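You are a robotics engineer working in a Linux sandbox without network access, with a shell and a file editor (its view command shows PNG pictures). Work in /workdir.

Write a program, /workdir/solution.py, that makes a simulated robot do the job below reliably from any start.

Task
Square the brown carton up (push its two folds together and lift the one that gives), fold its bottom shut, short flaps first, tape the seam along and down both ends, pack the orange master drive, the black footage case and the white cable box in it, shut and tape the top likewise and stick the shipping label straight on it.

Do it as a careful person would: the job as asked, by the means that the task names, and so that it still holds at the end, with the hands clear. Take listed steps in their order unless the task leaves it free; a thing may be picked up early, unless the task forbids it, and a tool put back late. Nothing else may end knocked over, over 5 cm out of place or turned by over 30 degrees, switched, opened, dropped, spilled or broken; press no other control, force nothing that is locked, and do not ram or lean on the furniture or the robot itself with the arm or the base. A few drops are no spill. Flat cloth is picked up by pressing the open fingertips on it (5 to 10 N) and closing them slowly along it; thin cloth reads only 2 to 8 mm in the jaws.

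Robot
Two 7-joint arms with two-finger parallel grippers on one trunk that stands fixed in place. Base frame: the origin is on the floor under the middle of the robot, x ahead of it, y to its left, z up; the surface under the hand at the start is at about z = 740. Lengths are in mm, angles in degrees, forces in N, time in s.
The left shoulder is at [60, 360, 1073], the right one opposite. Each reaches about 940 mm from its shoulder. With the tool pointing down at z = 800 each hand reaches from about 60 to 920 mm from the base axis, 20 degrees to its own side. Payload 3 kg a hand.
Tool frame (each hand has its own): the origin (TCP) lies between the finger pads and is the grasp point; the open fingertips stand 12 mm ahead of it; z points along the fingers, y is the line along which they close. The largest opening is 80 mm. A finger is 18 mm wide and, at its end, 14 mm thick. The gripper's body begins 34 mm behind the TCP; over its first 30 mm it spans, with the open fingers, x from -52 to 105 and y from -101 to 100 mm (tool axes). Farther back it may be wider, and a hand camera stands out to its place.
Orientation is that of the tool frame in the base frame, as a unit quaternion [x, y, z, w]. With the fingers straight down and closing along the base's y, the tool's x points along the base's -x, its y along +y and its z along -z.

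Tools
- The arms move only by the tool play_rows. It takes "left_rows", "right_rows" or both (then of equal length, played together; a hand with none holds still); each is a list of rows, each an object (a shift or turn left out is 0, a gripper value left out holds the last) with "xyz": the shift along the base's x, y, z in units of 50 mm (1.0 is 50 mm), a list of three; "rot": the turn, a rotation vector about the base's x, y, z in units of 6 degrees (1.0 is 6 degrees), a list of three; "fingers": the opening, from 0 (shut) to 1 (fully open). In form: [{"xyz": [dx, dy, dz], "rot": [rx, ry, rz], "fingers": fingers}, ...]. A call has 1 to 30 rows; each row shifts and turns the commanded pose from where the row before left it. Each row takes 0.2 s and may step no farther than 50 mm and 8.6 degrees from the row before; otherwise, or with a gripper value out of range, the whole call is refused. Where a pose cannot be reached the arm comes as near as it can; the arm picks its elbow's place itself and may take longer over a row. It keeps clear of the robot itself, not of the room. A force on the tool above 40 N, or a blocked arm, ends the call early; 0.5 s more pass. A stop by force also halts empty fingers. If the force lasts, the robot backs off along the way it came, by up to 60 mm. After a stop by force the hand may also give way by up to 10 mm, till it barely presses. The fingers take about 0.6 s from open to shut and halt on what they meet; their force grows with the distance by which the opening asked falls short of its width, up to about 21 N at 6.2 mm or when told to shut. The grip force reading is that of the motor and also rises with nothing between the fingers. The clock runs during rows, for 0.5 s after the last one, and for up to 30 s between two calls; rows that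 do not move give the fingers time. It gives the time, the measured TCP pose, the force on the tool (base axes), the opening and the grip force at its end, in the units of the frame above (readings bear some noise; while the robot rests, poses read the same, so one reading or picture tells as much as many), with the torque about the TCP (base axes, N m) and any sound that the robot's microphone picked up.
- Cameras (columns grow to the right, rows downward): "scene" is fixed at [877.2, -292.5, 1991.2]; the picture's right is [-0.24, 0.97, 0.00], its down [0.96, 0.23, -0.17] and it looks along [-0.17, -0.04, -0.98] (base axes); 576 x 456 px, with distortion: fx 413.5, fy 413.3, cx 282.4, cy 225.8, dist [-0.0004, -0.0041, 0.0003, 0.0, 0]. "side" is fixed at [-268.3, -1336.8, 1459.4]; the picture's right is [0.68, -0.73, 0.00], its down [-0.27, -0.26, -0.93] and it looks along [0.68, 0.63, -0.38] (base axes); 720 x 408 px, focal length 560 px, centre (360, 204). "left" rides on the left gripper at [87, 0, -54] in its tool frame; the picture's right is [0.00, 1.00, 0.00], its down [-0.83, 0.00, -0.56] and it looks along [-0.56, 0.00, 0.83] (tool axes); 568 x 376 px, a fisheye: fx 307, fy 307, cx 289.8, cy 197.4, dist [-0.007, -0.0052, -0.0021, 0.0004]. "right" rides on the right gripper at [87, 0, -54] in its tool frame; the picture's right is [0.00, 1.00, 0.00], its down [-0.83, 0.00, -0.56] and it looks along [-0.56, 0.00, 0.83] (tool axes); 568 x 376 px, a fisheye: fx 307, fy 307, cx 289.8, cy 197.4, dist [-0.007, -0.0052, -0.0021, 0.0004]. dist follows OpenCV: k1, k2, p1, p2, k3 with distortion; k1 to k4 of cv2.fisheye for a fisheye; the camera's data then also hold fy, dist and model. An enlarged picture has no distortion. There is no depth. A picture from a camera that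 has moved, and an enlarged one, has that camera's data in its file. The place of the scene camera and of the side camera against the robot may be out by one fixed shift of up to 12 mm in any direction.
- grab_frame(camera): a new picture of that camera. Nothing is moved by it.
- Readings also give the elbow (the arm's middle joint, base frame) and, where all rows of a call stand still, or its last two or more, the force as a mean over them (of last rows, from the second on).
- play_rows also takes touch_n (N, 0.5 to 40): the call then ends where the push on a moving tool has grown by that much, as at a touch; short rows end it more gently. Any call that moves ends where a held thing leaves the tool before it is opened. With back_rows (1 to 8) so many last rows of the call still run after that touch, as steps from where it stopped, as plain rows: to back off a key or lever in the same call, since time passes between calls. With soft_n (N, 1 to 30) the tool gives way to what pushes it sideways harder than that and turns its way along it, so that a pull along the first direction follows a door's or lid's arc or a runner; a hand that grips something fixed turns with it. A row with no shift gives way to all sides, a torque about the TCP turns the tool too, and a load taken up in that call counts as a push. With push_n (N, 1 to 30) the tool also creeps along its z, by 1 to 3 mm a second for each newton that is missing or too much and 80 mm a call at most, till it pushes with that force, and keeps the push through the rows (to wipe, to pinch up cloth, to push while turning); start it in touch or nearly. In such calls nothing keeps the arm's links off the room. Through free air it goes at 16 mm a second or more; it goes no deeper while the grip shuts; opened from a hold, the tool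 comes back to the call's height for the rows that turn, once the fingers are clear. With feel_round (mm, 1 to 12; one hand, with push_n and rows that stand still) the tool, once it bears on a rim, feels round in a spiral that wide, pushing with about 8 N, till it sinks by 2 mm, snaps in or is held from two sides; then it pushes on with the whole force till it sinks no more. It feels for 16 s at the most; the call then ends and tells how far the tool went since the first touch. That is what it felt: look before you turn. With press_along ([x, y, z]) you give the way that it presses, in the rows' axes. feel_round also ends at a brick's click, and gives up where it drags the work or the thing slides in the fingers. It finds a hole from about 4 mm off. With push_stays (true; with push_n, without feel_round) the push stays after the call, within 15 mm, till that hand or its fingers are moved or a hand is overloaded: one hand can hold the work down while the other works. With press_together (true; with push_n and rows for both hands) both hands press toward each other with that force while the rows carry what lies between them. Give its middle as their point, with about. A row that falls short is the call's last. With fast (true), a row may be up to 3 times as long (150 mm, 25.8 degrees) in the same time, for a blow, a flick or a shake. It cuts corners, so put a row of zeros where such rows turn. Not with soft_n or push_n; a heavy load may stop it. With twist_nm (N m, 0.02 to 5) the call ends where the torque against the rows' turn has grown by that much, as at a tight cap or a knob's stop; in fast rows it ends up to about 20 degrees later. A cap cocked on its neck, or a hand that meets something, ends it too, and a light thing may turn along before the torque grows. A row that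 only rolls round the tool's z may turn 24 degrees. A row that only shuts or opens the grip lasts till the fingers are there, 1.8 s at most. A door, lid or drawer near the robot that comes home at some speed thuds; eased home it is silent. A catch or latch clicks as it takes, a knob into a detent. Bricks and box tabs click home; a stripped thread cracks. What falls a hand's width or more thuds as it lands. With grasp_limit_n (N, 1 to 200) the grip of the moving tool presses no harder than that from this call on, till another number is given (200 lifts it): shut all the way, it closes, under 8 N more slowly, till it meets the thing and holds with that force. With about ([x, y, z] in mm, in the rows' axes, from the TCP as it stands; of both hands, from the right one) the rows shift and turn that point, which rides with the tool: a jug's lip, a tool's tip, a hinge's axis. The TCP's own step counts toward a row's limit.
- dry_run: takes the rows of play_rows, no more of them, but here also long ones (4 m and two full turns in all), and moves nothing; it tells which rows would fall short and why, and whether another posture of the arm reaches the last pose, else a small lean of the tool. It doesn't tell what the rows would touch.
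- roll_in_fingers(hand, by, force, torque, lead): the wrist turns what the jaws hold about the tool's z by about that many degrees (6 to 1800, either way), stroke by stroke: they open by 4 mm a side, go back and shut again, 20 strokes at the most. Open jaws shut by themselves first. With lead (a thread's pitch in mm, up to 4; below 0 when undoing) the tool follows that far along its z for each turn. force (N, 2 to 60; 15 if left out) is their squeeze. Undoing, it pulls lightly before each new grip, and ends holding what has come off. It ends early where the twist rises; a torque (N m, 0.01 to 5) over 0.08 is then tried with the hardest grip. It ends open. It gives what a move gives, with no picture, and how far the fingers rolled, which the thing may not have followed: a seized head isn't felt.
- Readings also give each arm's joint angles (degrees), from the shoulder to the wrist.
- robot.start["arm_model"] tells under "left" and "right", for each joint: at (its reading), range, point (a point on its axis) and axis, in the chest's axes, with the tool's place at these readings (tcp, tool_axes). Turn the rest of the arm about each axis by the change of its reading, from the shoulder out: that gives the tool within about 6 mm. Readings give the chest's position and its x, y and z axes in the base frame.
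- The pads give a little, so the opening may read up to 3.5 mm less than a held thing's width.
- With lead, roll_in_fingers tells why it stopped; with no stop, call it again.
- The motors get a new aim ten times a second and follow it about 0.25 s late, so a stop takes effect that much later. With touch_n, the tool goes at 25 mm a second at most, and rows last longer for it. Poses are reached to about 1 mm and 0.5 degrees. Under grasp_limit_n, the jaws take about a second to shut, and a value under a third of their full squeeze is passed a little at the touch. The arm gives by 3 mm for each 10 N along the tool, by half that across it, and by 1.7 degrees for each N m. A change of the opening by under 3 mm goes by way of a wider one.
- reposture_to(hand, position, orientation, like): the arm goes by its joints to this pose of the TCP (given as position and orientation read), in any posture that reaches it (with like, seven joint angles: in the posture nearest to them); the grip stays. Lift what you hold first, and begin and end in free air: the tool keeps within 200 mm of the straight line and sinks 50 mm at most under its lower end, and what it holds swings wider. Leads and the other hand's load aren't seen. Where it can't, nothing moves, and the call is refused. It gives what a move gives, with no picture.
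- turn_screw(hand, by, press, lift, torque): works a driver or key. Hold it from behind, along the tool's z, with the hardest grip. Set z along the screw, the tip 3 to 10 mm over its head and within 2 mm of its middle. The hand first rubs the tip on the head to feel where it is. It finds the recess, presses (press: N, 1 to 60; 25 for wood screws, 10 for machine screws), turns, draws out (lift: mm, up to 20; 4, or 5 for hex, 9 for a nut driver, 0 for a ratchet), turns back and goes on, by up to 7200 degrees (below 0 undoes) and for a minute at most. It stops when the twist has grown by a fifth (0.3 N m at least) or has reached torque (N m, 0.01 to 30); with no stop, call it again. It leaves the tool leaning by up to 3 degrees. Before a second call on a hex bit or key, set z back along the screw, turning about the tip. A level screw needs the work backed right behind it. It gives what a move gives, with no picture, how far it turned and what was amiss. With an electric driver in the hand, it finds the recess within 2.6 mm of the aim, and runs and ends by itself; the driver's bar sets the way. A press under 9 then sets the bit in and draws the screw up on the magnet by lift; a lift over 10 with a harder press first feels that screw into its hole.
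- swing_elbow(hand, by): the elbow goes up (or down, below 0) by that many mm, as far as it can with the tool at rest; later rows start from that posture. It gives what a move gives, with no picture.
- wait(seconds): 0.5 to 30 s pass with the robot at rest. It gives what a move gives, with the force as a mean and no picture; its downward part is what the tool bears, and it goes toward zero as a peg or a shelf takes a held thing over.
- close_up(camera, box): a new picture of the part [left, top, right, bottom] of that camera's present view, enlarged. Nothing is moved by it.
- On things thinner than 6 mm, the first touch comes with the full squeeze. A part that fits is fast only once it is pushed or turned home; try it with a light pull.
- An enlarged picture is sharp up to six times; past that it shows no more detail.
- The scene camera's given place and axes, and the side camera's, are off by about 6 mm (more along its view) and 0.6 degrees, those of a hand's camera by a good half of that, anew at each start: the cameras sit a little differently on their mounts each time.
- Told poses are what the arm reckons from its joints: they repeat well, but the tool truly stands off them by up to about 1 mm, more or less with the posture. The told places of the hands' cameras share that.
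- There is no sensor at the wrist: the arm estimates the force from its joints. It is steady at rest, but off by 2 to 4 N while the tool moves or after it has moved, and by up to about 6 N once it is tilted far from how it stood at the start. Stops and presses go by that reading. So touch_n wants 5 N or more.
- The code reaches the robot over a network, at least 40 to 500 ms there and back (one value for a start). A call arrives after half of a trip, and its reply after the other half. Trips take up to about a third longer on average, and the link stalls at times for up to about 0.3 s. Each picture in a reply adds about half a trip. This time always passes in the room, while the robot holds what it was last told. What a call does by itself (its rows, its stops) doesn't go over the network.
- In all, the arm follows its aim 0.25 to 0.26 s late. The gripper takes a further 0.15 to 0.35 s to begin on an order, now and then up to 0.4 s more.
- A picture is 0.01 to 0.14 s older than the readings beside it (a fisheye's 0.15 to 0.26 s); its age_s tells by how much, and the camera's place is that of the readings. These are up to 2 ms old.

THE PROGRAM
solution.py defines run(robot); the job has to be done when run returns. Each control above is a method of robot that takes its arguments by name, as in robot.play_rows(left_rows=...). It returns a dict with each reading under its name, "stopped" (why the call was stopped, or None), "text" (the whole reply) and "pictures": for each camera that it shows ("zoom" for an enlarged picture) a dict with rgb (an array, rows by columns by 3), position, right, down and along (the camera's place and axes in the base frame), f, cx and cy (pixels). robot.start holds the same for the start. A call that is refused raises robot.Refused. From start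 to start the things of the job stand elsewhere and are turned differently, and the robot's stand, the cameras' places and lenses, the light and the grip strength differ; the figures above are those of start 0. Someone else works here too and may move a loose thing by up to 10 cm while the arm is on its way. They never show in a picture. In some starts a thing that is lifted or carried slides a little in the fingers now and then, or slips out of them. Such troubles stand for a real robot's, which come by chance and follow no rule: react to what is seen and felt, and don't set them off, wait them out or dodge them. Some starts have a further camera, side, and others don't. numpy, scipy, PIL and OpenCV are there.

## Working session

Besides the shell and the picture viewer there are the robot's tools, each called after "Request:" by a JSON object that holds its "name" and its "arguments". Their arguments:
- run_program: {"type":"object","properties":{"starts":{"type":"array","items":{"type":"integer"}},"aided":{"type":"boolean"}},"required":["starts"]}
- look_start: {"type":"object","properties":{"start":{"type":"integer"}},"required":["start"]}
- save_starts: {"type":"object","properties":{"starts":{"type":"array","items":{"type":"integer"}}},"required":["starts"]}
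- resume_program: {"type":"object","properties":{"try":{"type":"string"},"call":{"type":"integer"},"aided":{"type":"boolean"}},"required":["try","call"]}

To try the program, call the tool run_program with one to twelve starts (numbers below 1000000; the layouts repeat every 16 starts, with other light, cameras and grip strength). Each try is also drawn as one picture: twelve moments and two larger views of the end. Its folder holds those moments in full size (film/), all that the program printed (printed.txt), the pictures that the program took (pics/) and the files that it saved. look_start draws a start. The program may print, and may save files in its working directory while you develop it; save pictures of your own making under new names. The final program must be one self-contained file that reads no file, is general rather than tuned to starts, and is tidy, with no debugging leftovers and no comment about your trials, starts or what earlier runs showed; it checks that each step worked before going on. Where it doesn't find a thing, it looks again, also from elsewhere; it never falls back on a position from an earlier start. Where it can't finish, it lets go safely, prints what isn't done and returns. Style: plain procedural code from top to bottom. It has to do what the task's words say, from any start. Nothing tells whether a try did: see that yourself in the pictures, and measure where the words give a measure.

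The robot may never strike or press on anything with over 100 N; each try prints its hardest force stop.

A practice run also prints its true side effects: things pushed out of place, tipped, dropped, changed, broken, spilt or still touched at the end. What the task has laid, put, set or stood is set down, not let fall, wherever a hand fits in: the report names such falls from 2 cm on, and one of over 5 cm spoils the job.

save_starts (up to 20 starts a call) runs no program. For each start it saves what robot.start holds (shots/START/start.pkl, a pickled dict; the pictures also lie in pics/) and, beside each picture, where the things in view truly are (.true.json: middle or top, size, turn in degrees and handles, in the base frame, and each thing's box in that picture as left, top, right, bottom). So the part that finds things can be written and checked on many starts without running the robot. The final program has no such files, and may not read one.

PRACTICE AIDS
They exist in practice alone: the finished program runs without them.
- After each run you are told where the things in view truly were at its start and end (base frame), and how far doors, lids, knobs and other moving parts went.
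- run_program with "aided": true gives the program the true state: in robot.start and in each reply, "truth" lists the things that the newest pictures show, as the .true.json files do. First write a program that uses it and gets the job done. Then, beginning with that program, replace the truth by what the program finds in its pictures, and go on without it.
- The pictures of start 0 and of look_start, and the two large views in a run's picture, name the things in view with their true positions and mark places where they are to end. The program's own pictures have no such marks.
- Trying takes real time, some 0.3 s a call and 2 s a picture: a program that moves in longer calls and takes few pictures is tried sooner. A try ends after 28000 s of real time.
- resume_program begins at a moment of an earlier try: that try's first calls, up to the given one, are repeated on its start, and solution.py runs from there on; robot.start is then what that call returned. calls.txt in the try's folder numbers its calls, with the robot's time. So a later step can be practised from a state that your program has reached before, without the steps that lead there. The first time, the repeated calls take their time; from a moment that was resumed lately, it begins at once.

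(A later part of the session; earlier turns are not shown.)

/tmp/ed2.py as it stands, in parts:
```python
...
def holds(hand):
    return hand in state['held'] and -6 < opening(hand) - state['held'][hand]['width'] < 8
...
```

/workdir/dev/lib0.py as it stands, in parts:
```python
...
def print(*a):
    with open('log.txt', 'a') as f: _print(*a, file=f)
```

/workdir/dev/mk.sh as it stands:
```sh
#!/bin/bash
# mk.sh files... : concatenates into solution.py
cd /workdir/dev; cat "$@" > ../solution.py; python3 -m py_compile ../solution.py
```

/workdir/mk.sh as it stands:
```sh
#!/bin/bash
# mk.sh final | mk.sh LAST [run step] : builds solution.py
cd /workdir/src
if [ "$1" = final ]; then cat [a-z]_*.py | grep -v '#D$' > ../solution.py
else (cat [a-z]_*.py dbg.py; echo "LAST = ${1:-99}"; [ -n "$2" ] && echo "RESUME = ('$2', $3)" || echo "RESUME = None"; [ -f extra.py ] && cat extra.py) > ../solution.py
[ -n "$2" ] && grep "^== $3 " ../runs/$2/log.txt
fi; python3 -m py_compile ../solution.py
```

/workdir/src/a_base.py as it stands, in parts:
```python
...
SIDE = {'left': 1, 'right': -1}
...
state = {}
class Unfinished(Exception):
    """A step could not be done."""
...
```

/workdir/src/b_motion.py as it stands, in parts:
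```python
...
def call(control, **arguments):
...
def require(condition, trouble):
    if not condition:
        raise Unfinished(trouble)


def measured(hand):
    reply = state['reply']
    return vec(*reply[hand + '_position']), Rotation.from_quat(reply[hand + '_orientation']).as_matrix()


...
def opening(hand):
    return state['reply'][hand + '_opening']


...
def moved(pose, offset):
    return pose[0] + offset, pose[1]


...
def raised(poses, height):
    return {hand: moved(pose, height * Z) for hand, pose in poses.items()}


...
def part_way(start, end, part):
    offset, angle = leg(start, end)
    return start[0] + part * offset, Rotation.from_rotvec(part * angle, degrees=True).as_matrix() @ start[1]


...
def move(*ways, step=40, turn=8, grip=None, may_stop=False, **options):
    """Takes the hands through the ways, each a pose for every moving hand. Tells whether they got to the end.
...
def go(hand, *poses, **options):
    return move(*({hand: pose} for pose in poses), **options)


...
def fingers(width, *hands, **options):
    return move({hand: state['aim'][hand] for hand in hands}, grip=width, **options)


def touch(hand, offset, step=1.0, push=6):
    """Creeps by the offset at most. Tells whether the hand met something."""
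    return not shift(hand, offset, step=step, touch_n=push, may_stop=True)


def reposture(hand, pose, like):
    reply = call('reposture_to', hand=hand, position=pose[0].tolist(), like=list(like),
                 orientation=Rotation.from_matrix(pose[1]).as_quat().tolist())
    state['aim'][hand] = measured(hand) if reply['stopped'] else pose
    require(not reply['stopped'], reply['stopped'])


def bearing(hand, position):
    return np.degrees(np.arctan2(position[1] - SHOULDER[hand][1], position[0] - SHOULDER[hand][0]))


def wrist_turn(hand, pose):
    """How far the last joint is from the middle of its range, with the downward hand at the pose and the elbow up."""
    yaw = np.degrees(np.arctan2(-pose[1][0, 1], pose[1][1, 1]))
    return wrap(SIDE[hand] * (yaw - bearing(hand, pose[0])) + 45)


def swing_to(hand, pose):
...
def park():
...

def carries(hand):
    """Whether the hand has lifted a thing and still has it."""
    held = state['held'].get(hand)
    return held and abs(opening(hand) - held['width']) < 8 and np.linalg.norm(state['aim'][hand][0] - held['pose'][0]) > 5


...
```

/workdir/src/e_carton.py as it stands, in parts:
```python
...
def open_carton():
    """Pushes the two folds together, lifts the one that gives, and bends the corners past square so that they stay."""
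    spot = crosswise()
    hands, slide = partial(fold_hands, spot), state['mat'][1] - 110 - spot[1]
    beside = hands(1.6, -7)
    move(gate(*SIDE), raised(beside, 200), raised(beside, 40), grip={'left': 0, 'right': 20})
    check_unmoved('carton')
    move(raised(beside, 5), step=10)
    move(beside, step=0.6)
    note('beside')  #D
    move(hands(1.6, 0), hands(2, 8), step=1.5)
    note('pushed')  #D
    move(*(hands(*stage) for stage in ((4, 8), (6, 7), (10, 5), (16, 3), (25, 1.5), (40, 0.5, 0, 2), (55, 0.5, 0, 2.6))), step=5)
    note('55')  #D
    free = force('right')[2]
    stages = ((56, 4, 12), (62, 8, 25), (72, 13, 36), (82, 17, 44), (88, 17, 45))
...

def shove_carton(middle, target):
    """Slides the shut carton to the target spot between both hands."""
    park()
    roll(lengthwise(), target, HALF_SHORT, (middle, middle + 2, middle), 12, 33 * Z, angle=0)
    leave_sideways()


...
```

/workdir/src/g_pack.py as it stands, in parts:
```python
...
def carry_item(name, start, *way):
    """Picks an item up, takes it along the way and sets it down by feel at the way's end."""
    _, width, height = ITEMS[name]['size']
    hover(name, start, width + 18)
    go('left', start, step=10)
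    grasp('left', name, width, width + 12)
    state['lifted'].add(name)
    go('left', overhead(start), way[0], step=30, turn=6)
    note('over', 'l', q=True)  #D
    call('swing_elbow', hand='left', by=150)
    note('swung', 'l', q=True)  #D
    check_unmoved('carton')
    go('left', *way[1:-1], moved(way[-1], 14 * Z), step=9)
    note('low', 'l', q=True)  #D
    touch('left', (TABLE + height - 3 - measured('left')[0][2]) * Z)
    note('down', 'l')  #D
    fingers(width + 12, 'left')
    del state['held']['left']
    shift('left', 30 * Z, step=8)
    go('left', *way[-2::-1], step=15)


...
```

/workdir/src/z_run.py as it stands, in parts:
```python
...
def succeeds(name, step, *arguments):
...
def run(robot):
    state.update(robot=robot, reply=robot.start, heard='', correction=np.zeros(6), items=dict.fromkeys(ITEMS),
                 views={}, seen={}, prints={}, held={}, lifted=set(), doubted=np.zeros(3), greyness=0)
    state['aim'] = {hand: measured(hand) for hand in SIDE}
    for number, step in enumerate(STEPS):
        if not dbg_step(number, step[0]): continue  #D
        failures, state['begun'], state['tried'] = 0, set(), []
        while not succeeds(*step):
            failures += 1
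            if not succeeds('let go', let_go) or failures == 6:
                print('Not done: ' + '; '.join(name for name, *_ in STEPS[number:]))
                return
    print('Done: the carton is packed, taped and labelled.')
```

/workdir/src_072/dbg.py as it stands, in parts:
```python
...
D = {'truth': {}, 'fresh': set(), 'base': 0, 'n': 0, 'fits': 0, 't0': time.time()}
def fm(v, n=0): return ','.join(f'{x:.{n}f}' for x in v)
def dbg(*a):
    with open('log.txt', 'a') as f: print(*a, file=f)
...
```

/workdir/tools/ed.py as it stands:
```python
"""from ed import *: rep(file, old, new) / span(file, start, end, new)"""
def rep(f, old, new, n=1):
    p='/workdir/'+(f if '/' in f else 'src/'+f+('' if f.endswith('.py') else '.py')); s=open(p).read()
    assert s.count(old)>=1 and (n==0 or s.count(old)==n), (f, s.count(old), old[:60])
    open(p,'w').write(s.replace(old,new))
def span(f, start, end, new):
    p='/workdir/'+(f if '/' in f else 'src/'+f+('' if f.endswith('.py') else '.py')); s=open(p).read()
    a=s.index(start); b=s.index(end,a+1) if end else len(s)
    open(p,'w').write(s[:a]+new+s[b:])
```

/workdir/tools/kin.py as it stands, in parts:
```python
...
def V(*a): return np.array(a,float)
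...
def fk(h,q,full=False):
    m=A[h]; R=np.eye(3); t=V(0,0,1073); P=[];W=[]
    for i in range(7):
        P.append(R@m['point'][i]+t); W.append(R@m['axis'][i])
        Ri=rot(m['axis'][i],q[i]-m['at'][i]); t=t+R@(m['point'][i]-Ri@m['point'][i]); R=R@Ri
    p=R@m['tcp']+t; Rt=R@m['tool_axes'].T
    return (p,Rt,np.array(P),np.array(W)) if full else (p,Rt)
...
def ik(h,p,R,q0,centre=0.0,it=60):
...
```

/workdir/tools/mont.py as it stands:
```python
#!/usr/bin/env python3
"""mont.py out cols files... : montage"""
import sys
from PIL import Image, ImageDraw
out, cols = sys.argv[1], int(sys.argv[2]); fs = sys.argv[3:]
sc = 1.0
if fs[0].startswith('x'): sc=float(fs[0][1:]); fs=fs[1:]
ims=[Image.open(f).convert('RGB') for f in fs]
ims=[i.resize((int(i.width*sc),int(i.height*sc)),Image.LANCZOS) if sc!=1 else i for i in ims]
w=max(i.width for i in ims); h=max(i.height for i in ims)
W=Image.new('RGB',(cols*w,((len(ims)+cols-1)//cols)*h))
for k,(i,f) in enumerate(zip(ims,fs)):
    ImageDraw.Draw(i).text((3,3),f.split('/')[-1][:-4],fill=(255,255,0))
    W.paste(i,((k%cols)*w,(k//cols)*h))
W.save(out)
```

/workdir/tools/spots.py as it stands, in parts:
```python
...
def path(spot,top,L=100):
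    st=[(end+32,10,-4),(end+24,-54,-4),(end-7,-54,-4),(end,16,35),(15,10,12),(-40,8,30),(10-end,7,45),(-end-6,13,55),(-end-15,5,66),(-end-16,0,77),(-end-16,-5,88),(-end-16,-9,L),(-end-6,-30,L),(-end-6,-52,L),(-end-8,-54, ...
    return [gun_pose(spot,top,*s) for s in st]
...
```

```bash
cd /workdir && echo 158; grep -n -B9 -A12 "\[394\] STOP" runs/073_start158/log.txt | cut -c1-230; sed -n '390,400p' runs/073_start158/calls.txt; echo 167; sed -n '/^== 1 /,/^== 2 /p' runs/073_start167/log.txt | cut -c1-330 | head -24; echo 163; grep -B14 -A10 "RETRY" runs/073_start163/log.txt | cut -c1-200
```

```text
158
147-[386] down 7 35 rip |r 213,-435,844 d4,4,1 F-6,-3,-6 o22 bb90 bt90 ft90 lb90 lt91 rt91 rip13
148-[387] down 7 35 rip |r 213,-435,809 d5,3,2 F-5,-2,-4 o22 bb90 bt90 ft90 lb90 lt91 rt91 rip14
149-heard rrrrrrrrrrrrrr
150-[389] cut 45 wall -16.3 |r 288,-406,948 F-5,-2,-7 o22 bb90 bt90 ft90 lb90 lt91 rt91 rip1
151-   [390] extra {'heard': 'snap'}
152-[390] cut 38 wall -16.3 |r 307,-399,959 e0.9 F-7,-2,-5 o22 bb90 bt90 ft90 lb90 lt91 rt91 rip1
153-rips 1 snaps 1
154-   [393-394] SHIFTED red tape gun by -28,-12,-224 to 514,-554,793 yaw -151.0 tilt 90
155-   [394] FLIP left q-71,19,110,139,-11,25,-23 at 474,9,1041
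156:   [394] STOP stopped in row 7 (right hand): the held thing left the tool; the commanded pose is now the measured one
157-   [397] STOP stopped in row 5 (right hand): the force on the tool passed its limit at 52 N (the readings are from after the stop); th
158-[404] carton 501.6,-316.2,21.8,-2.3 c0.30,0.27 yaw -158.0 or:-2,-10,758/0 bl:-2,-11,781/0 wh:-1,-10,809/0 
159-   tape end -1 0.54 along 0.10
160-   tape end 1 0.64
161-== 11 stick the label on [call 415] t=940.2 real=1497
162-[420] carton 501.6,-316.2,21.8,-2.3 c0.30 yaw -158.0 or:-2,-10,758/0 bl:-2,-11,781/0 wh:-1,-10,809/0 
163-[425] beside |l 452,-192,827 F2,-1,-3 q69,38,-17,114,148,43,40 |r 551,-440,826 F-2,-1,-0 q11,56,-43,94,58,115,22 bb90 bt90 fb90 ft90 lt90 rb90 rt91 
164-[427] squeezed |l 463,-221,827 d-1,3,0 F-0,6,1 |r 538,-413,826 d0,-4,-0 F-0,-6,-3 bb90 bt90 fb90 ft90 lb90 lt90 rb90 rt91 
165-   [427-428] SHIFTED orange master drive by 85,35,-1 to 588,-291,758 yaw -180.0 tilt 0
166-   [427-428] SHIFTED black footage case by 85,35,-1 to 589,-291,781 yaw 1.0 tilt 0
167-   [427-428] SHIFTED white cable box by 86,34,-1 to 590,-291,809 yaw -180.0 tilt 0
168-[428] rolled |l 591,-177,827 d2,3,1 F1,3,-1 q54,53,-21,89,109,62,61 |r 590,-383,827 d0,-3,0 F-4,-7,-1 q17,50,-43,107,78,104,34 bb90 bt90 fb90 ft90 lb90 lt90 rb90 rt91 
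390 890.7 s play_rows
391 893.0 s play_rows
392 896.5 s play_rows
393 898.6 s play_rows
394 900.9 s play_rows
395 903.7 s reposture_to
396 906.0 s play_rows
397 907.6 s play_rows
398 909.7 s play_rows
399 911.8 s play_rows
400 916.7 s play_rows
167
== 1 square the carton up [call 20] t=29.9 real=30
   orang 451,-50,1 c1.00 err 0.6,-0.3,-1
   black 479,216,-26 c0.85 err 2.1,-1.3,-0
   white 442,41,-22 c1.04 err 1.4,-0.8,-0
flat [ 531.  -321.3  -90.2]
   [26-27] SHIFTED orange master drive by 55,-24,0 to 505,-74,755 yaw -87.0 tilt 0
   [30] STOP stopped in row 5 (left hand): the force on the tool passed its limit at 41 N (the readings are from after the stop); the
RETRY [30] Unfinished('stopped in row 5 (left hand): the force on the tool passed its limit at 41 N (the readings are from after the stop); the commanded pose is now the measured one') require:120 < move:193 < open_carton:907 < square_up:946 < succeeds:1699
[30] then |l 507,-101,779 F-0,0,5 o13 q13,47,32,107,-34,30,-25 |r 505,-526,765 F-1,0,-0 o20 q-41,27,17,137,8,22,-32  
   [30-31] SHIFTED orange master drive by 5,0,0 to 510,-74,755 yaw -86.0 tilt 0
   [33-34] SHIFTED orange master drive by -9,-1,0 to 501,-75,755 yaw -86.0 tilt 0
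   orang 502,-75,3 c0.91 err 0.6,-0.4,-1
   black 479,216,-26 c0.83 err 2.1,-1.3,-0
   white 443,41,-22 c1.02 err 1.5,-0.8,-0
flat [ 531.5 -319.8  -90.2]
[52] dragged |l 522,-238,768 d1,-0,2 F4,2,5 o20 |r 523,-453,771 d3,0,3 F2,2,9 o20  
   orang 502,-76,3 c0.94 err 0.7,-0.6,-1
   black 479,216,-26 c0.85 err 2.1,-1.4,-0
   white 443,41,-22 c1.02 err 1.5,-0.8,-0
flat [ 522.  -344.6  -89.7]
[68] beside |l 496,-122,757 d0,1,-2 F-1,2,2 |r 498,-550,762 F-1,-0,2 o20  
[69] pushed |l 498,-130,757 d2,7,-2 F-3,20,6 |r 497,-541,763 d-1,-8,-0 F-1,-17,-1 o23  
[71] 55 |l 496,-127,760 d0,3,-3 F0,8,2 |r 498,-472,898 d-0,-3,1 F-1,-9,4 o21  
[74] 88 |l 496,-221,809 F-4,6,-0 |r 498,-469,933 d0,-3,5 F-4,-3,18 o19  
163
== 6 pack the orange master drive [call 234] t=578.4 real=823
[235] carton 596.0,-189.1,17.2,-2.1 c0.25 yaw -163.0 
   orang 451,100,1 c0.86 err 0.7,-0.1,-1
   black 578,403,-61 c0.66 err 1.6,-0.6,1
   white 408,176,8 c1.00 err 0.5,-0.6,-1
[243] pinched |r 622,-272,914 F1,-2,-1 o3 fb90 lb90 rb90 rw88 
[244] slid |r 616,-239,914 F-0,-2,2 o3 fb90 lb90 rb90 rw88 
[250] carton 571.7,-166.2,31.9,-3.2 c0.30 yaw -148.0 
   orang 451,100,1 c0.85 err 0.7,-0.1,-1
   black 578,403,-61 c0.64 err 1.6,-0.6,1
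   white 408,176,8 c1.00 err 0.5,-0.6,-1
   hand sees 0.96
   [258-259] SHIFTED orange master drive by 24,-92,0 to 474,8,755 yaw -88.0 tilt 0
[260] grasp |l 460,100,765 F-0,0,1 bb90 fb90 lb90 rb90 
RETRY [260] Unfinished('the orange master drive is not in the hand') require:120 < grasp:271 < carry_item:1425 < pack_item:1561 < succeeds:1699
[260] then |l 460,100,765 F-0,0,1 q27,26,5,136,2,22,31 |r 150,-740,1120 F0,-2,2 o50 q-76,-30,-1,141,-0,69,-1 bb90 fb90 lb90 rb90 
[270] carton 571.7,-166.1,31.9,-3.1 c0.30 yaw -148.0 
   inside 432 -432
[277] carton 571.7,-166.1,31.9,-3.1 c0.30 yaw -148.0 
   orang 475,8,2 c0.76 err 1.2,0.3,-0
   black 578,403,-61 c0.67 err 1.6,-0.6,1
   white 408,176,8 c0.99 err 0.5,-0.5,-1
spot orange master drive [475.2   8.3   1.8] [479.6  32.9   1.8] -2 30
drag orange master drive [475.2   8.3   1.8] [479.6  32.9   1.8] -30 0
   hand sees 0.95
```

```bash
cd /workdir && for s in 157 158 163 165 167 166; do sed -n '/^== 10 /,/^== 11 /p' runs/073_start$s/log.txt | grep " held \|\] carton" | head -2 | cut -c1-120; done; echo; grep -B6 -A8 "RETRY" runs/073_start166/log.txt | cut -c1-220; echo; grep -c "found no way" runs/0[5-7]*/log.txt | grep -v ":0"; grep -h "found no way" runs/0[5-7]*/log.txt | sed 's/.*call:[0-9]* < //; s/:[0-9]*//g' | sort | uniq -c
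```

```text
[384] carton 462.3,-336.1,21.5,-2.6 c0.29,0.29 yaw -158.0 or:0,-13,758/0 bl:-3,-10,781/0 wh:-1,-10,809/0 
[390] held |l 393,-361,864 d0,-1,8 F-1,0,12 o75 q63,52,7,75,-46,43,84 bb90 bt90 fb90 ft90 lt91 rb90 rt90 rw88 
[358] carton 501.5,-316.3,21.7,-2.6 c0.29,0.29 yaw -158.0 or:-3,-10,758/0 bl:-2,-11,781/0 wh:-1,-11,809/0 
[364] held |l 433,-341,864 d0,-1,8 F2,1,12 o75 q63,51,2,77,-41,39,80 bb90 bt90 fb90 ft90 lt91 rb90 rt91 rw88 
[420] carton 510.4,-310.6,21.4,-1.6 c0.25,0.26 yaw -159.0 or:0,-12,758/1 bl:1,-13,781/-0 wh:1,-12,809/-0 
[426] held |l 441,-335,863 d0,-1,7 F2,1,11 o75 q62,51,3,77,-42,39,80 bb90 bt90 fb90 ft90 lb90 lt93 rb90 rt93 rw88 
[347] carton 513.7,-310.3,21.6,-1.5 c0.27,0.27 yaw -158.0 or:-2,-13,758/0 bl:-0,-12,781/0 wh:-0,-12,809/0 
[353] held |l 445,-335,863 d0,-1,7 F1,0,14 o75 q60,52,5,76,-44,40,81 bb90 bt90 fb90 ft90 lb90 lt92 rb90 rt91 rw88 
[446] carton 511.7,-311.7,22.2,-2.2 c0.24,0.26 yaw -158.0 or:0,-11,758/-0 bl:2,-10,781/-0 wh:1,-11,809/-0 
[452] held |l 443,-337,863 d1,-1,7 F-1,0,13 o75 q61,52,4,76,-42,40,80 bb90 bt90 fb90 ft90 lb90 lt91 rb90 rt91 rw88 
[387] carton 590.5,-269.5,15.0,-1.8 c0.23,0.24 yaw -165.0 or:-0,-15,758/0 bl:0,-13,781/-1 wh:0,-12,809/-1 
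[393] held |l 520,-286,864 d0,-1,8 F-3,4,14 o76 q53,49,3,82,-41,29,68 bb90 bt90 fb90 ft90 lt90 rb90 rt91 rw88 

[418] cut 45 wall -13.5 |r 371,-332,949 e1.3 F-4,-1,-3 o22 bb90 bt90 ft90 lb90 lt90 rt91 
   [418-419] SHIFTED orange master drive by 3,-2,-1 to 597,-285,758 yaw 15.0 tilt 0
   [419] extra {'heard': 'snap'}
[419] cut 38 wall -13.5 |r 390,-328,959 e1.9 F-8,-3,-1 o22 bb90 bt90 ft90 lb90 lt90 rt91 
rips 0 snaps 1
   [423] FLIP left q-66,26,94,128,-11,37,-44 at 571,93,1057
RETRY [423] Refused('it found no way there; nothing moved') _answer:53 < call:67 < call:110 < reposture:218 < put_back:284 < run_tape:1343 < tape_seam:1378 < succeeds:1699
[423] then |l 571,93,1057 F-1,1,-1 o76 q-66,26,94,128,-11,37,-44 |r 587,-498,1047 d3,1,-1 F2,-1,-4 o22 q-46,41,15,85,51,123,47 bt90 fb90 ft90 lt90 rb90 rt91 rw88 
[438] carton 594.0,-268.5,15.4,0.7 c0.22,0.21 yaw -164.0 or:-3,-14,758/-0 bl:-2,-12,781/-0 wh:-3,-12,809/-0 
[439] gun 0/0:606,-593,13 c0.30 -90/21:607,-577,24 c0.20 -90/3:617,-571,13 c0.19 
   tape end -1 0.53 along 0.12
   tape end 1 0.63
== 11 stick the label on [call 450] t=950.9 real=1537
[455] carton 593.8,-268.5,15.4,0.5 c0.22 yaw -164.0 wh:-3,-12,809/-0 
[460] under |l 684,89,825 F-2,1,-1 o24 q10,39,12,106,-115,21,35 bb90 bt90 fb90 ft90 lb90 lt90 rb90 rt91 rw88 

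runs/053_start31/log.txt:1
runs/065_start140/log.txt:6
runs/065_start143/log.txt:6
runs/065_start144/log.txt:6
runs/065_start145/log.txt:5
runs/065_start146/log.txt:6
runs/065_start147/log.txt:5
runs/065_start148/log.txt:2
runs/073_start161/log.txt:6
runs/073_start166/log.txt:1
      2 reposture < put_back < run_tape < tape_seam < succeeds
      6 reposture < run_tape < tape_seam < succeeds
     30 reposture < swing_to < fetch_gun < ready_gun < tape_seam < succeeds
      6 reposture < swing_to < flip_gun < ready_gun < tape_seam < succeeds
```

```bash
cd /workdir && cat > /tmp/e2.py <<'EOF'
from ed import *
span('b_motion', 'def reposture(', 'def bearing(', '''def reposture(hand, pose, like):
    """Takes the hand to the pose by its joints. If the arm finds no way there, it changes its posture short of the pose."""
    for part, rise in ((1, 0), (0.8, 40), (0.5, 120)):
        stage = part_way(state['aim'][hand], pose, part)[0] + rise * Z, pose[1]
        try:
            reply = call('reposture_to', hand=hand, position=stage[0].tolist(), like=list(like),
                         orientation=Rotation.from_matrix(stage[1]).as_quat().tolist())
        except state['robot'].Refused:
            dbg(f"   [{D['n']}] NO WAY {hand} {part} {fm(stage[0])}")  #D
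            continue
        state['aim'][hand] = measured(hand) if reply['stopped'] else stage
        require(not reply['stopped'], reply['stopped'])
        return part == 1 or go(hand, pose)
    raise Unfinished(f'the {hand} arm found no way')


''')
span('b_motion', 'def carries(hand):', None, '''def holds(hand):
    return hand in state['held'] and abs(opening(hand) - state['held'][hand]['width']) < 8


def carries(hand):
    """Whether the hand has lifted a thing and still has it."""
    return holds(hand) and np.linalg.norm(state['aim'][hand][0] - state['held'][hand]['pose'][0]) > 5


def put_back(hand):
    """Sets what the hand holds down where it was taken from."""
    held = state['held'][hand]
    pose = held['pose']
    reposture(hand, moved(pose, 280 * Z), held['posture'])
    require(holds(hand), f'the {hand} hand has lost its load')
    go(hand, moved(pose, 60 * Z), step=30)
    if go(hand, moved(pose, 14 * Z), step=10, may_stop=True):
        touch(hand, -14 * Z, step=1.5)
    require(holds(hand), f'the {hand} hand has lost its load')
    fingers(held['release'], hand, may_stop=True)
    del state['held'][hand]
    go(hand, moved(state['aim'][hand], pose[1] @ (14, 0, -5)), moved(pose, 200 * Z), step=25, may_stop=True)


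def let_go():
    """Backs both hands off the work, puts back what they hold and parks them."""
    state['held'] = {hand: state['held'][hand] for hand in SIDE if carries(hand)}
    for hand in ('right', 'left'):
        if hand not in state['held']:
            fingers(min(opening(hand) + 30, 80), hand, may_stop=True)
        position, rotation = state['aim'][hand]
        clear = position - 15 * rotation[:, 2] + 5 * Z
        rise = max((1180 if hand in state['held'] else 1060) - clear[2], 30)
        go(hand, (clear, rotation), (clear + rise * Z, rotation), step=15, may_stop=True)
    for hand in list(state['held']):
        put_back(hand)
    park()
''')
rep('z_run', '''            if not succeeds('let go', let_go) or failures == 6:''', '''            if not any(succeeds('let go', let_go) for _ in range(3)) or failures == 6:''')
rep('e_carton', '''    move(raised(beside, 5), step=10)''', '''    move(raised(beside, 5), step=5, touch_n=14)''')
rep('g_pack', '''    go('left', start, step=10)
''', '''    go('left', start, step=5, touch_n=14)
''')
EOF
PYTHONPATH=tools:$PYTHONPATH python3 /tmp/e2.py && ./mk.sh 11 073_start161 10; sed -n '/^== 6 /,/^== 7 /p' runs/073_start167/log.txt | grep -v "^   orang\|^   black\|^   white\|\] carton" | cut -c1-150
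```

```text
== 10 tape the top [call 490] t=1008.9 real=1579
== 6 pack the orange master drive [call 237] t=521.8 real=777
spot orange master drive [501.5 -75.5   3.2] [644.  171.4   3.2] 15 15
   hand sees 0.94
[248] grasp |l 512,-75,765 F0,0,0 o56 bb90 fb90 lb90 rb90 rw88 
   [248-249] SHIFTED orange master drive by 4,-1,0 to 505,-76,755 yaw -90.0 tilt 0
   [249] STOP stopped in row 9 (left hand): the held thing left the tool; the commanded pose is now the measured one
RETRY [249] Unfinished('stopped in row 9 (left hand): the held thing left the tool; the commanded pose is now the measured one') require:120 < move:19
[249] then |l 512,-74,971 F0,1,1 q42,20,2,106,1,55,46 |r 150,-740,1120 F-1,0,1 q-75,-30,-1,141,-1,69,-1 bb90 rb90 rw88 
spot orange master drive [505.1 -76.3  -0.7] [647.6 170.5  -0.7] 15 15
   hand sees 0.93
[269] grasp |l 515,-76,765 F-1,1,2 o56 bb90 fb90 lb90 rb90 rw88 
   [270] extra {'heard': 'thud'}
   [270] STOP stopped in row 11 (left hand): the held thing left the tool; the commanded pose is now the measured one
RETRY [270] Unfinished('stopped in row 11 (left hand): the held thing left the tool; the commanded pose is now the measured one') require:120 < move:1
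[270] then |l 531,-48,981 F0,1,-0 q40,19,1,106,1,57,40 |r 151,-739,1119 F-1,-1,-0 q-74,-30,-2,141,-1,69,-1 bb90 rb90 rw88 
spot orange master drive [506.5 -75.5  -2.1] [649.  171.3  -2.1] 15 15
   hand sees 0.94
[290] grasp |l 517,-76,766 F0,2,5 o56 bb90 fb90 lb90 rb90 rw88 
   [290-291] SHIFTED orange master drive by 149,248,0 to 654,172,755 yaw -93.0 tilt 2
   [291] extra {'heard': 'thud'}
[291] over |l 659,172,982 F-1,-0,0 o48 q19,20,-2,105,1,57,15  
   [292] extra {'left hand out of reach, approached as far as the arm can': 'row 1'}
[292] swung |l 659,172,982 F-0,-0,1 q19,20,-2,105,1,57,15  
   [294] STOP stopped in row 1 (left hand): the held thing left the tool; the commanded pose is now the measured one
RETRY [294] Unfinished('stopped in row 1 (left hand): the held thing left the tool; the commanded pose is now the measured one') require:120 < move:19
[294] then |l 659,172,982 F1,-0,1 q19,20,-2,105,1,57,15 |r 150,-740,1120 F-1,-1,-1 q-75,-30,-2,141,-1,69,-1  
[312] pinched |r 605,-403,913 F-1,-2,2 o3 fb90 lb90 rb90 rw88 
[313] slid |r 547,-299,914 F-1,-3,0 o3 fb90 lb90 rb90 rw88 
   hand sees 0.88
[329] grasp |l 665,172,763 F1,1,1 o56 bb90 lb90 
[330] over |l 514,-249,980 F-0,2,-2 o56 q44,48,17,60,-13,75,0 bb90 fb90 lb90 rw88 
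   [331] extra {'left hand out of reach, approached as far as the arm can': 'row 1'}
[331] swung |l 514,-249,980 F-0,2,-2 o56 q44,48,17,60,-13,75,0 bb90 fb90 lb90 rw88 
[333] low |l 512,-246,782 F2,1,-2 o56 q46,66,14,57,-15,65,1 bb90 fb90 lb90 rb90 rw88 
[334] down |l 512,-246,770 F-0,1,2 o56 bb90 fb90 lb90 rb90 rw88 
   inside 2976 -1768
== 7 pack the black footage case [call 339] t=684.2 real=989
```

```bash
cd /workdir && for f in runs/0[3-7]*/log.txt; do n=$(grep -c "RETRY.*left hand): the held thing left.*carry_item" $f); m=$(grep -c "RETRY.*right hand): the held thing left" $f); g=$(grep -c "grasp |l" $f); [ $((n+m)) -gt 0 ] && echo "$f items $n gun $m grasps $g"; done | grep -v "06[5-9]_\|07[012]_"; grep -h "over |l\|low |l" runs/0[4-7]*/log.txt | grep -o " o[0-9]* " | sort | uniq -c
```

```text
runs/040_start16/log.txt items 0 gun 1 grasps 0
runs/040_start17/log.txt items 0 gun 1 grasps 0
runs/040_start19/log.txt items 0 gun 2 grasps 0
runs/040_start23/log.txt items 0 gun 1 grasps 2
runs/040_start25/log.txt items 0 gun 1 grasps 1
runs/041_start23/log.txt items 1 gun 0 grasps 1
runs/041_start25/log.txt items 0 gun 1 grasps 5
runs/041_start31/log.txt items 0 gun 1 grasps 4
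runs/041_start42/log.txt items 0 gun 1 grasps 4
runs/047_start25/log.txt items 0 gun 2 grasps 5
runs/047_start27/log.txt items 0 gun 2 grasps 0
runs/047_start31/log.txt items 0 gun 1 grasps 0
runs/052_start31/log.txt items 0 gun 1 grasps 0
runs/053_start25/log.txt items 1 gun 1 grasps 7
runs/053_start27/log.txt items 1 gun 0 grasps 5
runs/053_start31/log.txt items 0 gun 1 grasps 4
runs/053_start42/log.txt items 0 gun 1 grasps 4
runs/062_start112/log.txt items 1 gun 2 grasps 5
runs/063_start109/log.txt items 1 gun 1 grasps 5
runs/063_start120/log.txt items 0 gun 1 grasps 4
runs/063_start123/log.txt items 0 gun 2 grasps 3
runs/063_start124/log.txt items 1 gun 0 grasps 5
runs/063_start127/log.txt items 1 gun 0 grasps 5
runs/064_start136/log.txt items 0 gun 2 grasps 4
runs/064_start138/log.txt items 0 gun 1 grasps 3
runs/073_start165/log.txt items 0 gun 1 grasps 4
runs/073_start167/log.txt items 3 gun 0 grasps 7
      1  o48 
     20  o49 
    211  o50 
     77  o51 
    211  o56 
```

Request:
{"name": "resume_program", "arguments": {"try": "073_start161", "call": 490, "aided": true}}

```text
start 161: the program ran to its end; ended at 1274 s after 122 calls; force stops 0; side effects: none; picture: runs/074_start161/film.png
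truly, at the start (base frame, mm): brown carton middle [495.0, -250.0, 746.0], turned -14.0 degrees; orange master drive middle [476.0, -9.0, 755.0], turned -83.0 degrees; brown carton inside top [485.0, -293.0, 832.0], turned -14.0 degrees; black footage case middle [528.0, 154.0, 756.0], turned -98.0 degrees; white cable box middle [438.0, 287.0, 756.0], turned 83.0 degrees; shipping label middle [585.0, 40.0, 819.0], turned -90.0 degrees; label feeder middle [611.0, 40.0, 781.0], turned -90.0 degrees; brown carton back bottom flap middle [638.0, -382.0, 756.0], turned to 0.0 degrees (shut 90.0, open 0.0); brown carton front bottom flap middle [473.0, -341.0, 746.0], turned to 0.0 degrees (shut 90.0, open 0.0); brown carton left bottom flap middle [440.0, -329.0, 753.0], turned to 0.0 degrees (shut 90.0, open 0.0); green packing mat middle [495.0, -270.0, 742.0], turned -90.0 degrees; brown carton back wall middle [660.0, -291.0, 756.0], turned to 178.0 degrees (shut 90.0, open 0.0); brown carton left wall middle [461.0, -242.0, 753.0], turned to 2.0 degrees (shut 90.0, open 0.0); red tape gun middle [504.0, -616.0, 773.0], turned 10.0 degrees; brown carton left top flap middle [483.0, -154.0, 753.0], turned to 0.0 degrees (shut 90.0, open 0.0); brown carton back top flap middle [683.0, -200.0, 756.0], turned to 0.0 degrees (shut 90.0, open 0.0)
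truly, at the end (base frame, mm): brown carton middle [556.0, -367.0, 796.0], turned 180.0 degrees; orange master drive middle [552.0, -295.0, 758.0], turned 180.0 degrees; brown carton inside top [556.0, -280.0, 752.0], turned 180.0 degrees; black footage case middle [552.0, -294.0, 781.0], turned 180.0 degrees; white cable box middle [553.0, -294.0, 809.0], turned 0.0 degrees; shipping label middle [552.0, -237.0, 849.0], turned -90.0 degrees
truly, parts that move: brown carton back bottom flap turns from 90 (shut) to 0 (open) degrees: 0 at the start, 0 to 90.3 on the way, 90 at the end; brown carton front bottom flap turns from 90 (shut) to 0 (open) degrees: 0 at the start, -0.2 to 90.3 on the way, 90 at the end; brown carton left bottom flap turns from 90 (shut) to 0 (open) degrees: 0 at the start, 0 to 161.1 on the way, 89.7 at the end; brown carton back wall turns from 90 (shut) to 0 (open) degrees: 178 at the start, 45.3 to 178 on the way, 92.2 at the end; brown carton left wall turns from 90 (shut) to 0 (open) degrees: 2 at the start, 2 to 134.7 on the way, 87.8 at the end; brown carton left top flap turns from 90 (shut) to 0 (open) degrees: 0 at the start, 0 to 162 on the way, 91.7 at the end; brown carton back top flap turns from 90 (shut) to 0 (open) degrees: 0 at the start, 0 to 90.3 on the way, 90.1 at the end; brown carton front top flap turns from 90 (shut) to 0 (open) degrees: 0 at the start, -0.6 to 90.4 on the way, 90.2 at the end
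Done: the carton is packed, taped and labelled.
```

```bash
cd /workdir && grep "NO WAY\| held \|carton 4\|RETRY\|STOP\|leant" runs/074_start161/log.txt | cut -c1-150; for r in 041_start23 053_start25 053_start27 062_start112 063_start109 063_start124 063_start127; do echo "-- $r"; grep -B7 -A1 "RETRY.*left hand): the held thing left.*carry_item" runs/$r/log.txt | grep "grasp\|over\|SHIFT\|thud\|then\|low\|STOP" | cut -c1-110; done
```

```text
[491] carton 460.5,-337.9,22.0,-1.3 c0.25,0.25 yaw -158.0 or:-0,-13,758/-0 bl:-1,-12,781/-0 wh:-0,-12,809/-0 
[497] held |l 392,-363,863 d1,-1,7 F2,-1,16 o75 q59,53,13,74,-51,46,87 bb90 bt90 fb90 ft90 lt92 rb90 rt92 rw88 
[538] carton 459.8,-337.2,22.4,-1.5 c0.27,0.23 yaw -158.0 or:0,-13,758/-0 bl:-0,-12,781/-0 wh:1,-12,809/1 
[554] carton 459.7,-337.1,22.5,-1.7 c0.27 yaw -158.0 or:0,-13,758/-0 bl:-0,-12,781/-0 wh:1,-12,809/1 
-- 041_start23
[215] grasp |l 438,-58,765 F-3,2,2 o56 bb90 fb90 lb90 rb90 rw88 
   [216] extra {'heard': 'thud'}
   [216] STOP stopped in row 12 (left hand): the held thing left the tool; the commanded pose is now the measu
[216] then |l 465,-11,981 F1,1,0 q-70,-20,109,122,26,55,26 |r 151,-740,1121 F0,1,2 q-76,-30,-1,141,-0,69,-1 bb
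-- 053_start25
[274] grasp |l 509,-1,765 F-1,-1,-0 o56 bb90 lb90 rb90 rw88 
[275] over |l 485,8,981 F2,-2,-3 o56 q46,7,-7,124,4,50,71 bb90 rb90 rw88 
   [278] STOP stopped in row 23 (left hand): the held thing left the tool; the commanded pose is now the measu
[278] then |l 484,8,779 F-1,0,0 q44,31,-4,124,17,28,60 |r 150,-740,1120 F0,-0,2 q-76,-30,-1,141,-0,69,-1 bb90 
-- 053_start27
[223] grasp |l 432,216,761 F-1,1,-1 o56 bb90 lb90 
   [223-224] SHIFTED orange master drive by 6,0,0 to 426,216,751 yaw -96.0 tilt 0
   [224] STOP stopped in row 7 (left hand): the held thing left the tool; the commanded pose is now the measur
[224] then |l 432,215,915 F-2,1,1 q3,-8,18,154,6,37,13 |r 149,-740,1121 F-4,-1,-1 o50 q-77,-30,0,141,-0,69,-2 
-- 062_start112
[228] grasp |l 551,68,765 F-1,-2,1 o56 bb90 fb90 lb90 rb90 
   [228-229] SHIFTED orange master drive by 2,-5,0 to 543,63,755 yaw -91.0 tilt 0
   [229] extra {'heard': 'thud'}
   [229] STOP stopped in row 14 (left hand): the held thing left the tool; the commanded pose is now the measu
[229] then |l 561,-51,980 F-1,-0,-1 q36,23,3,100,-1,59,16 |r 151,-741,1119 F-2,-0,-1 o51 q-76,-30,-0,141,0,69,
-- 063_start109
[276] grasp |l 410,1,765 F-1,1,-0 o56 bb90 fb90 lb90 rb90 rw88 
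   [277] STOP stopped in row 8 (left hand): the held thing left the tool; the commanded pose is now the measur
[277] then |l 410,0,930 F-1,0,-2 q44,5,1,135,3,42,45 |r 469,-109,1430 F-2,1,1 o50 q25,11,6,47,4,130,33 bb90 lb
-- 063_start124
[230] grasp |l 412,209,764 F0,0,-1 o56 bb90 lb90 
   [230-231] SHIFTED orange master drive by 5,5,0 to 407,212,755 yaw 108.0 tilt 5
   [231] STOP stopped in row 8 (left hand): the held thing left the tool; the commanded pose is now the measur
[231] then |l 411,208,935 F-0,-2,2 q-19,-19,45,156,23,42,19 |r 148,-740,1120 F-3,1,-0 o50 q-76,-30,-1,141,-0,6
-- 063_start127
[225] grasp |l 483,259,764 F-0,1,0 o56 bb90 lb90 
   [225-226] SHIFTED orange master drive by 18,7,0 to 491,264,755 yaw 105.0 tilt 5
   [226] STOP stopped in row 12 (left hand): the held thing left the tool; the commanded pose is now the measu
[226] then |l 497,182,981 F0,-0,1 q6,-5,16,138,3,49,19 |r 150,-741,1120 F-0,-2,-1 o50 q-77,-30,0,141,0,69,-2 b
```

```bash
cd /workdir && cat tools/wrist.py | head -40; grep -h "\] down |l" runs/06[2-4]*/log.txt runs/073*/log.txt | grep o56 | awk '{print $4,$5}' | sed 's/.*,\([0-9]*\) F/\1 F/' | sort | uniq -c | sort -k2 | awk '{print $2}' | uniq -c; grep -h "left.* leant" runs/0[4-7]*/log.txt | head
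```

```text
import sys; sys.path.insert(0,'/workdir/tools')
from kin import *
def clear(q,spot,h='left'):
    p,R,P,W=fk(h,q,True)
    # wrist centre = intersection of axis 5 and 6
    a=np.linalg.lstsq(np.column_stack([W[4],-W[5]]),P[5]-P[4],rcond=None)[0]; c=P[4]+a[0]*W[4]
    fore=W[4]*np.sign((P[3]-c)@W[4])
    Rz=rot(Z,spot[2]); o=V(spot[0],spot[1],0)
    E=np.array([(x,s*86.8,932.8) for x in np.arange(-118,119,4) for s in(-1,1)]+[(s*121.8,y,928.8) for y in np.arange(-82,83,4) for s in(-1,1)])@Rz.T+o
    out=[]
    for sg in (1,-1):
        S=[(c+sg*W[5]*t,50) for t in range(-10,71,10)]+[(c+sg*W[5]*(70+t/13)+fore*t,50-t*20/130) for t in range(0,131,10)]
        out.append(min(np.linalg.norm(E-s,axis=1).min()-r for s,r in S))
    return np.round(out,1),(c-o)@Rz,fore@Rz*100
if __name__=='__main__':
    print(clear([33,65,34,64,-63,66,21],(520.6,-212.9,30.1)))
    for xy in ((521,-213),(540,-230),(560,-240)):
      for yaw in (10,30,45):
        for t in (0,5,7):
            spot=(*xy,yaw); Rz=rot(Z,yaw)
            R=Rz@rot(X,t)@rot(Z,-90)@DOWN
            q,ok=ik('left',V(*xy,0)+Rz@V(0,-29+t*1.2,981),R,[10,50,20,70,0,60,0],centre=.15)
            q2,ok2=ik('left',V(*xy,0)+Rz@V(0,-29+t*1.2,769),R,q,centre=.15)
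            print(spot,t,ok,q,ok2,q2,*clear(q2,spot))
      3 761
      1 762
      7 765
      1 766
     10 768
     21 769
      3 770
      4 771
      1 773
      1 774
   [427] extra {'the left forearm leant on something, up to 11 N': ''}
   [428] extra {'the left forearm leant on something, up to 10 N': ''}
   [429] extra {'the left forearm leant on something, up to 7 N': ''}
```

```bash
cd /workdir && grep -l "left.* leant" runs/0[4-7]*/log.txt; cat > /tmp/w.py <<'EOF'
import sys,re,glob; sys.path.insert(0,'/workdir/tools')
from wrist import *
res=[]
for f in sorted(glob.glob('/workdir/runs/06[2-4]*/log.txt')+glob.glob('/workdir/runs/073*/log.txt')):
    spot=None
    for l in open(f):
        m=re.search(r'\] carton ([-\d.]+),([-\d.]+),([-\d.]+)',l)
        if m: spot=[float(v) for v in m.groups()]
        m=re.search(r'low \|l (\S+) .*o56 q(\S+)',l)
        if m:
            p=V(*map(float,m[1].split(','))); q=list(map(float,m[2].split(',')))
            if np.linalg.norm(p[:2]-spot[:2])>60: continue
            pp,R=fk('left',q)
            out=[]
            for dz in (14,18):
                q2,ok=ik('left',pp-dz*Z,R,q,centre=0)
                out.append(clear(q2,spot)[0])
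            res.append(np.ravel(out))
print(np.percentile(res,[0,10,50,100],axis=0), len(res))
print(clear([33,65,34,64,-63,66,21],(520.6,-212.9,30.1))[0])
EOF
python3 /tmp/w.py
```

```text
runs/047_start29/log.txtTraceback (most recent call last):
  File "/tmp/w.py", line 12, in <module>
    if np.linalg.norm(p[:2]-spot[:2])>60: continue
                            ~~~~^^^^
TypeError: 'NoneType' object is not subscriptable
```

```bash
cd /workdir && sed -i 's/if np.linalg.norm(p\[:2\]-spot\[:2\])>60/if spot is None or np.linalg.norm(p[:2]-spot[:2])>60/' /tmp/w.py && python3 /tmp/w.py; grep -B3 "\[427\] extra" runs/047_start29/log.txt | cut -c1-150
```

```text
[[ 4.  7.  1.  4.]
 [ 5. 10.  2.  8.]
 [12. 14.  8. 11.]
 [22. 23. 19. 20.]] 43
[34.  5.]
[423] grasp |l 411,1,765 F2,2,-1 o56 bb90 fb90 lb90 rb90 
[424] over |l 526,-242,982 F2,0,-3 o56 q-105,-55,139,58,33,80,-18 fb90 lb90 rw88 
[426] low |l 524,-238,782 F1,1,-4 o56 q-107,-72,141,55,40,70,-19 bb90 fb90 lb90 rb90 rw88 
   [427] extra {'the left forearm leant on something, up to 11 N': ''}
```

```bash
cd /workdir && sed -n '208,224p' runs/073_start161/calls.txt | tr '\n' ';'; ls runs/073_start161/pics | tr '\n' ' ' | cut -c1-1500
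```

```text
208 464.8 s play_rows;209 466.6 s reposture_to;210 467.8 s reposture_to;211 467.9 s grab_frame;212 468.0 s close_up;213 471.2 s play_rows;214 473.0 s reposture_to;215 474.2 s play_rows;216 474.2 s grab_frame;217 474.3 s close_up;218 475.6 s play_rows;219 479.6 s reposture_to;220 480.7 s play_rows;221 480.8 s grab_frame;222 480.9 s close_up;223 482.1 s play_rows;224 482.2 s grab_frame;000_left.json 000_left.png 000_right.json 000_right.png 000_scene.json 000_scene.png 000_side.json 000_side.png 005_scene.json 005_scene.png 009_zoom.json 009_zoom.png 011_zoom.json 011_zoom.png 013_zoom.json 013_zoom.png 016_zoom.json 016_zoom.png 018_zoom.json 018_zoom.png 020_zoom.json 020_zoom.png 024_scene.json 024_scene.png 025_zoom.json 025_zoom.png 026_zoom.json 026_zoom.png 027_zoom.json 027_zoom.png 029_zoom.json 029_zoom.png 030_zoom.json 030_zoom.png 031_zoom.json 031_zoom.png 037_left.json 037_left.png 046_scene.json 046_scene.png 047_zoom.json 047_zoom.png 048_zoom.json 048_zoom.png 049_zoom.json 049_zoom.png 051_zoom.json 051_zoom.png 052_zoom.json 052_zoom.png 053_zoom.json 053_zoom.png 057_scene.json 057_scene.png 069_scene.json 069_scene.png 070_zoom.json 070_zoom.png 071_zoom.json 071_zoom.png 072_zoom.json 072_zoom.png 073_zoom.json 073_zoom.png 074_zoom.json 074_zoom.png 075_zoom.json 075_zoom.png 079_scene.json 079_scene.png 090_scene.json 090_scene.png 091_zoom.json 091_zoom.png 092_zoom.json 092_zoom.png 093_zoom.json 093_zoom.png 094_zoom.json 094_zoom.png 095_zoom.json 095_zoom.png 096_zoom.json 096_zoom.png 099_scene.json 099_scene.png 124_scene.json 124_scene.png 125_zoom.json 125_zoom.png 126_zoom.json 126_zoom.png 130_scene.json 130_scene.png 143_scene.json 143_scene.png 144_zoom.json 144_zoom.png 145_zoom.json 145_zoom.png 147_scene.json 147_scene.png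 164_scene.json 164_scene.png 165_zoom.json 165_zoom.png 167_scene.json 167_scene.png 176_scene.
```

```bash
cd /workdir && P=runs/073_start161/pics; ls $P | grep "^\(21\|22\|29\|30\).*png" | tr '\n' ' '; python3 tools/mont.py /workdir/pics/m.png 3 x0.8 $P/212_zoom.png $P/217_zoom.png $P/222_zoom.png $P/295_zoom.png $P/300_zoom.png $P/305_zoom.png
```

```text
291_scene.png Traceback (most recent call last):
  File "/workdir/tools/mont.py", line 8, in <module>
    ims=[Image.open(f).convert('RGB') for f in fs]
         ~~~~~~~~~~^^^
    fp = builtins.open(filename, "rb")
FileNotFoundError: [Errno 2] No such file or directory: 'runs/073_start161/pics/212_zoom.png'
```

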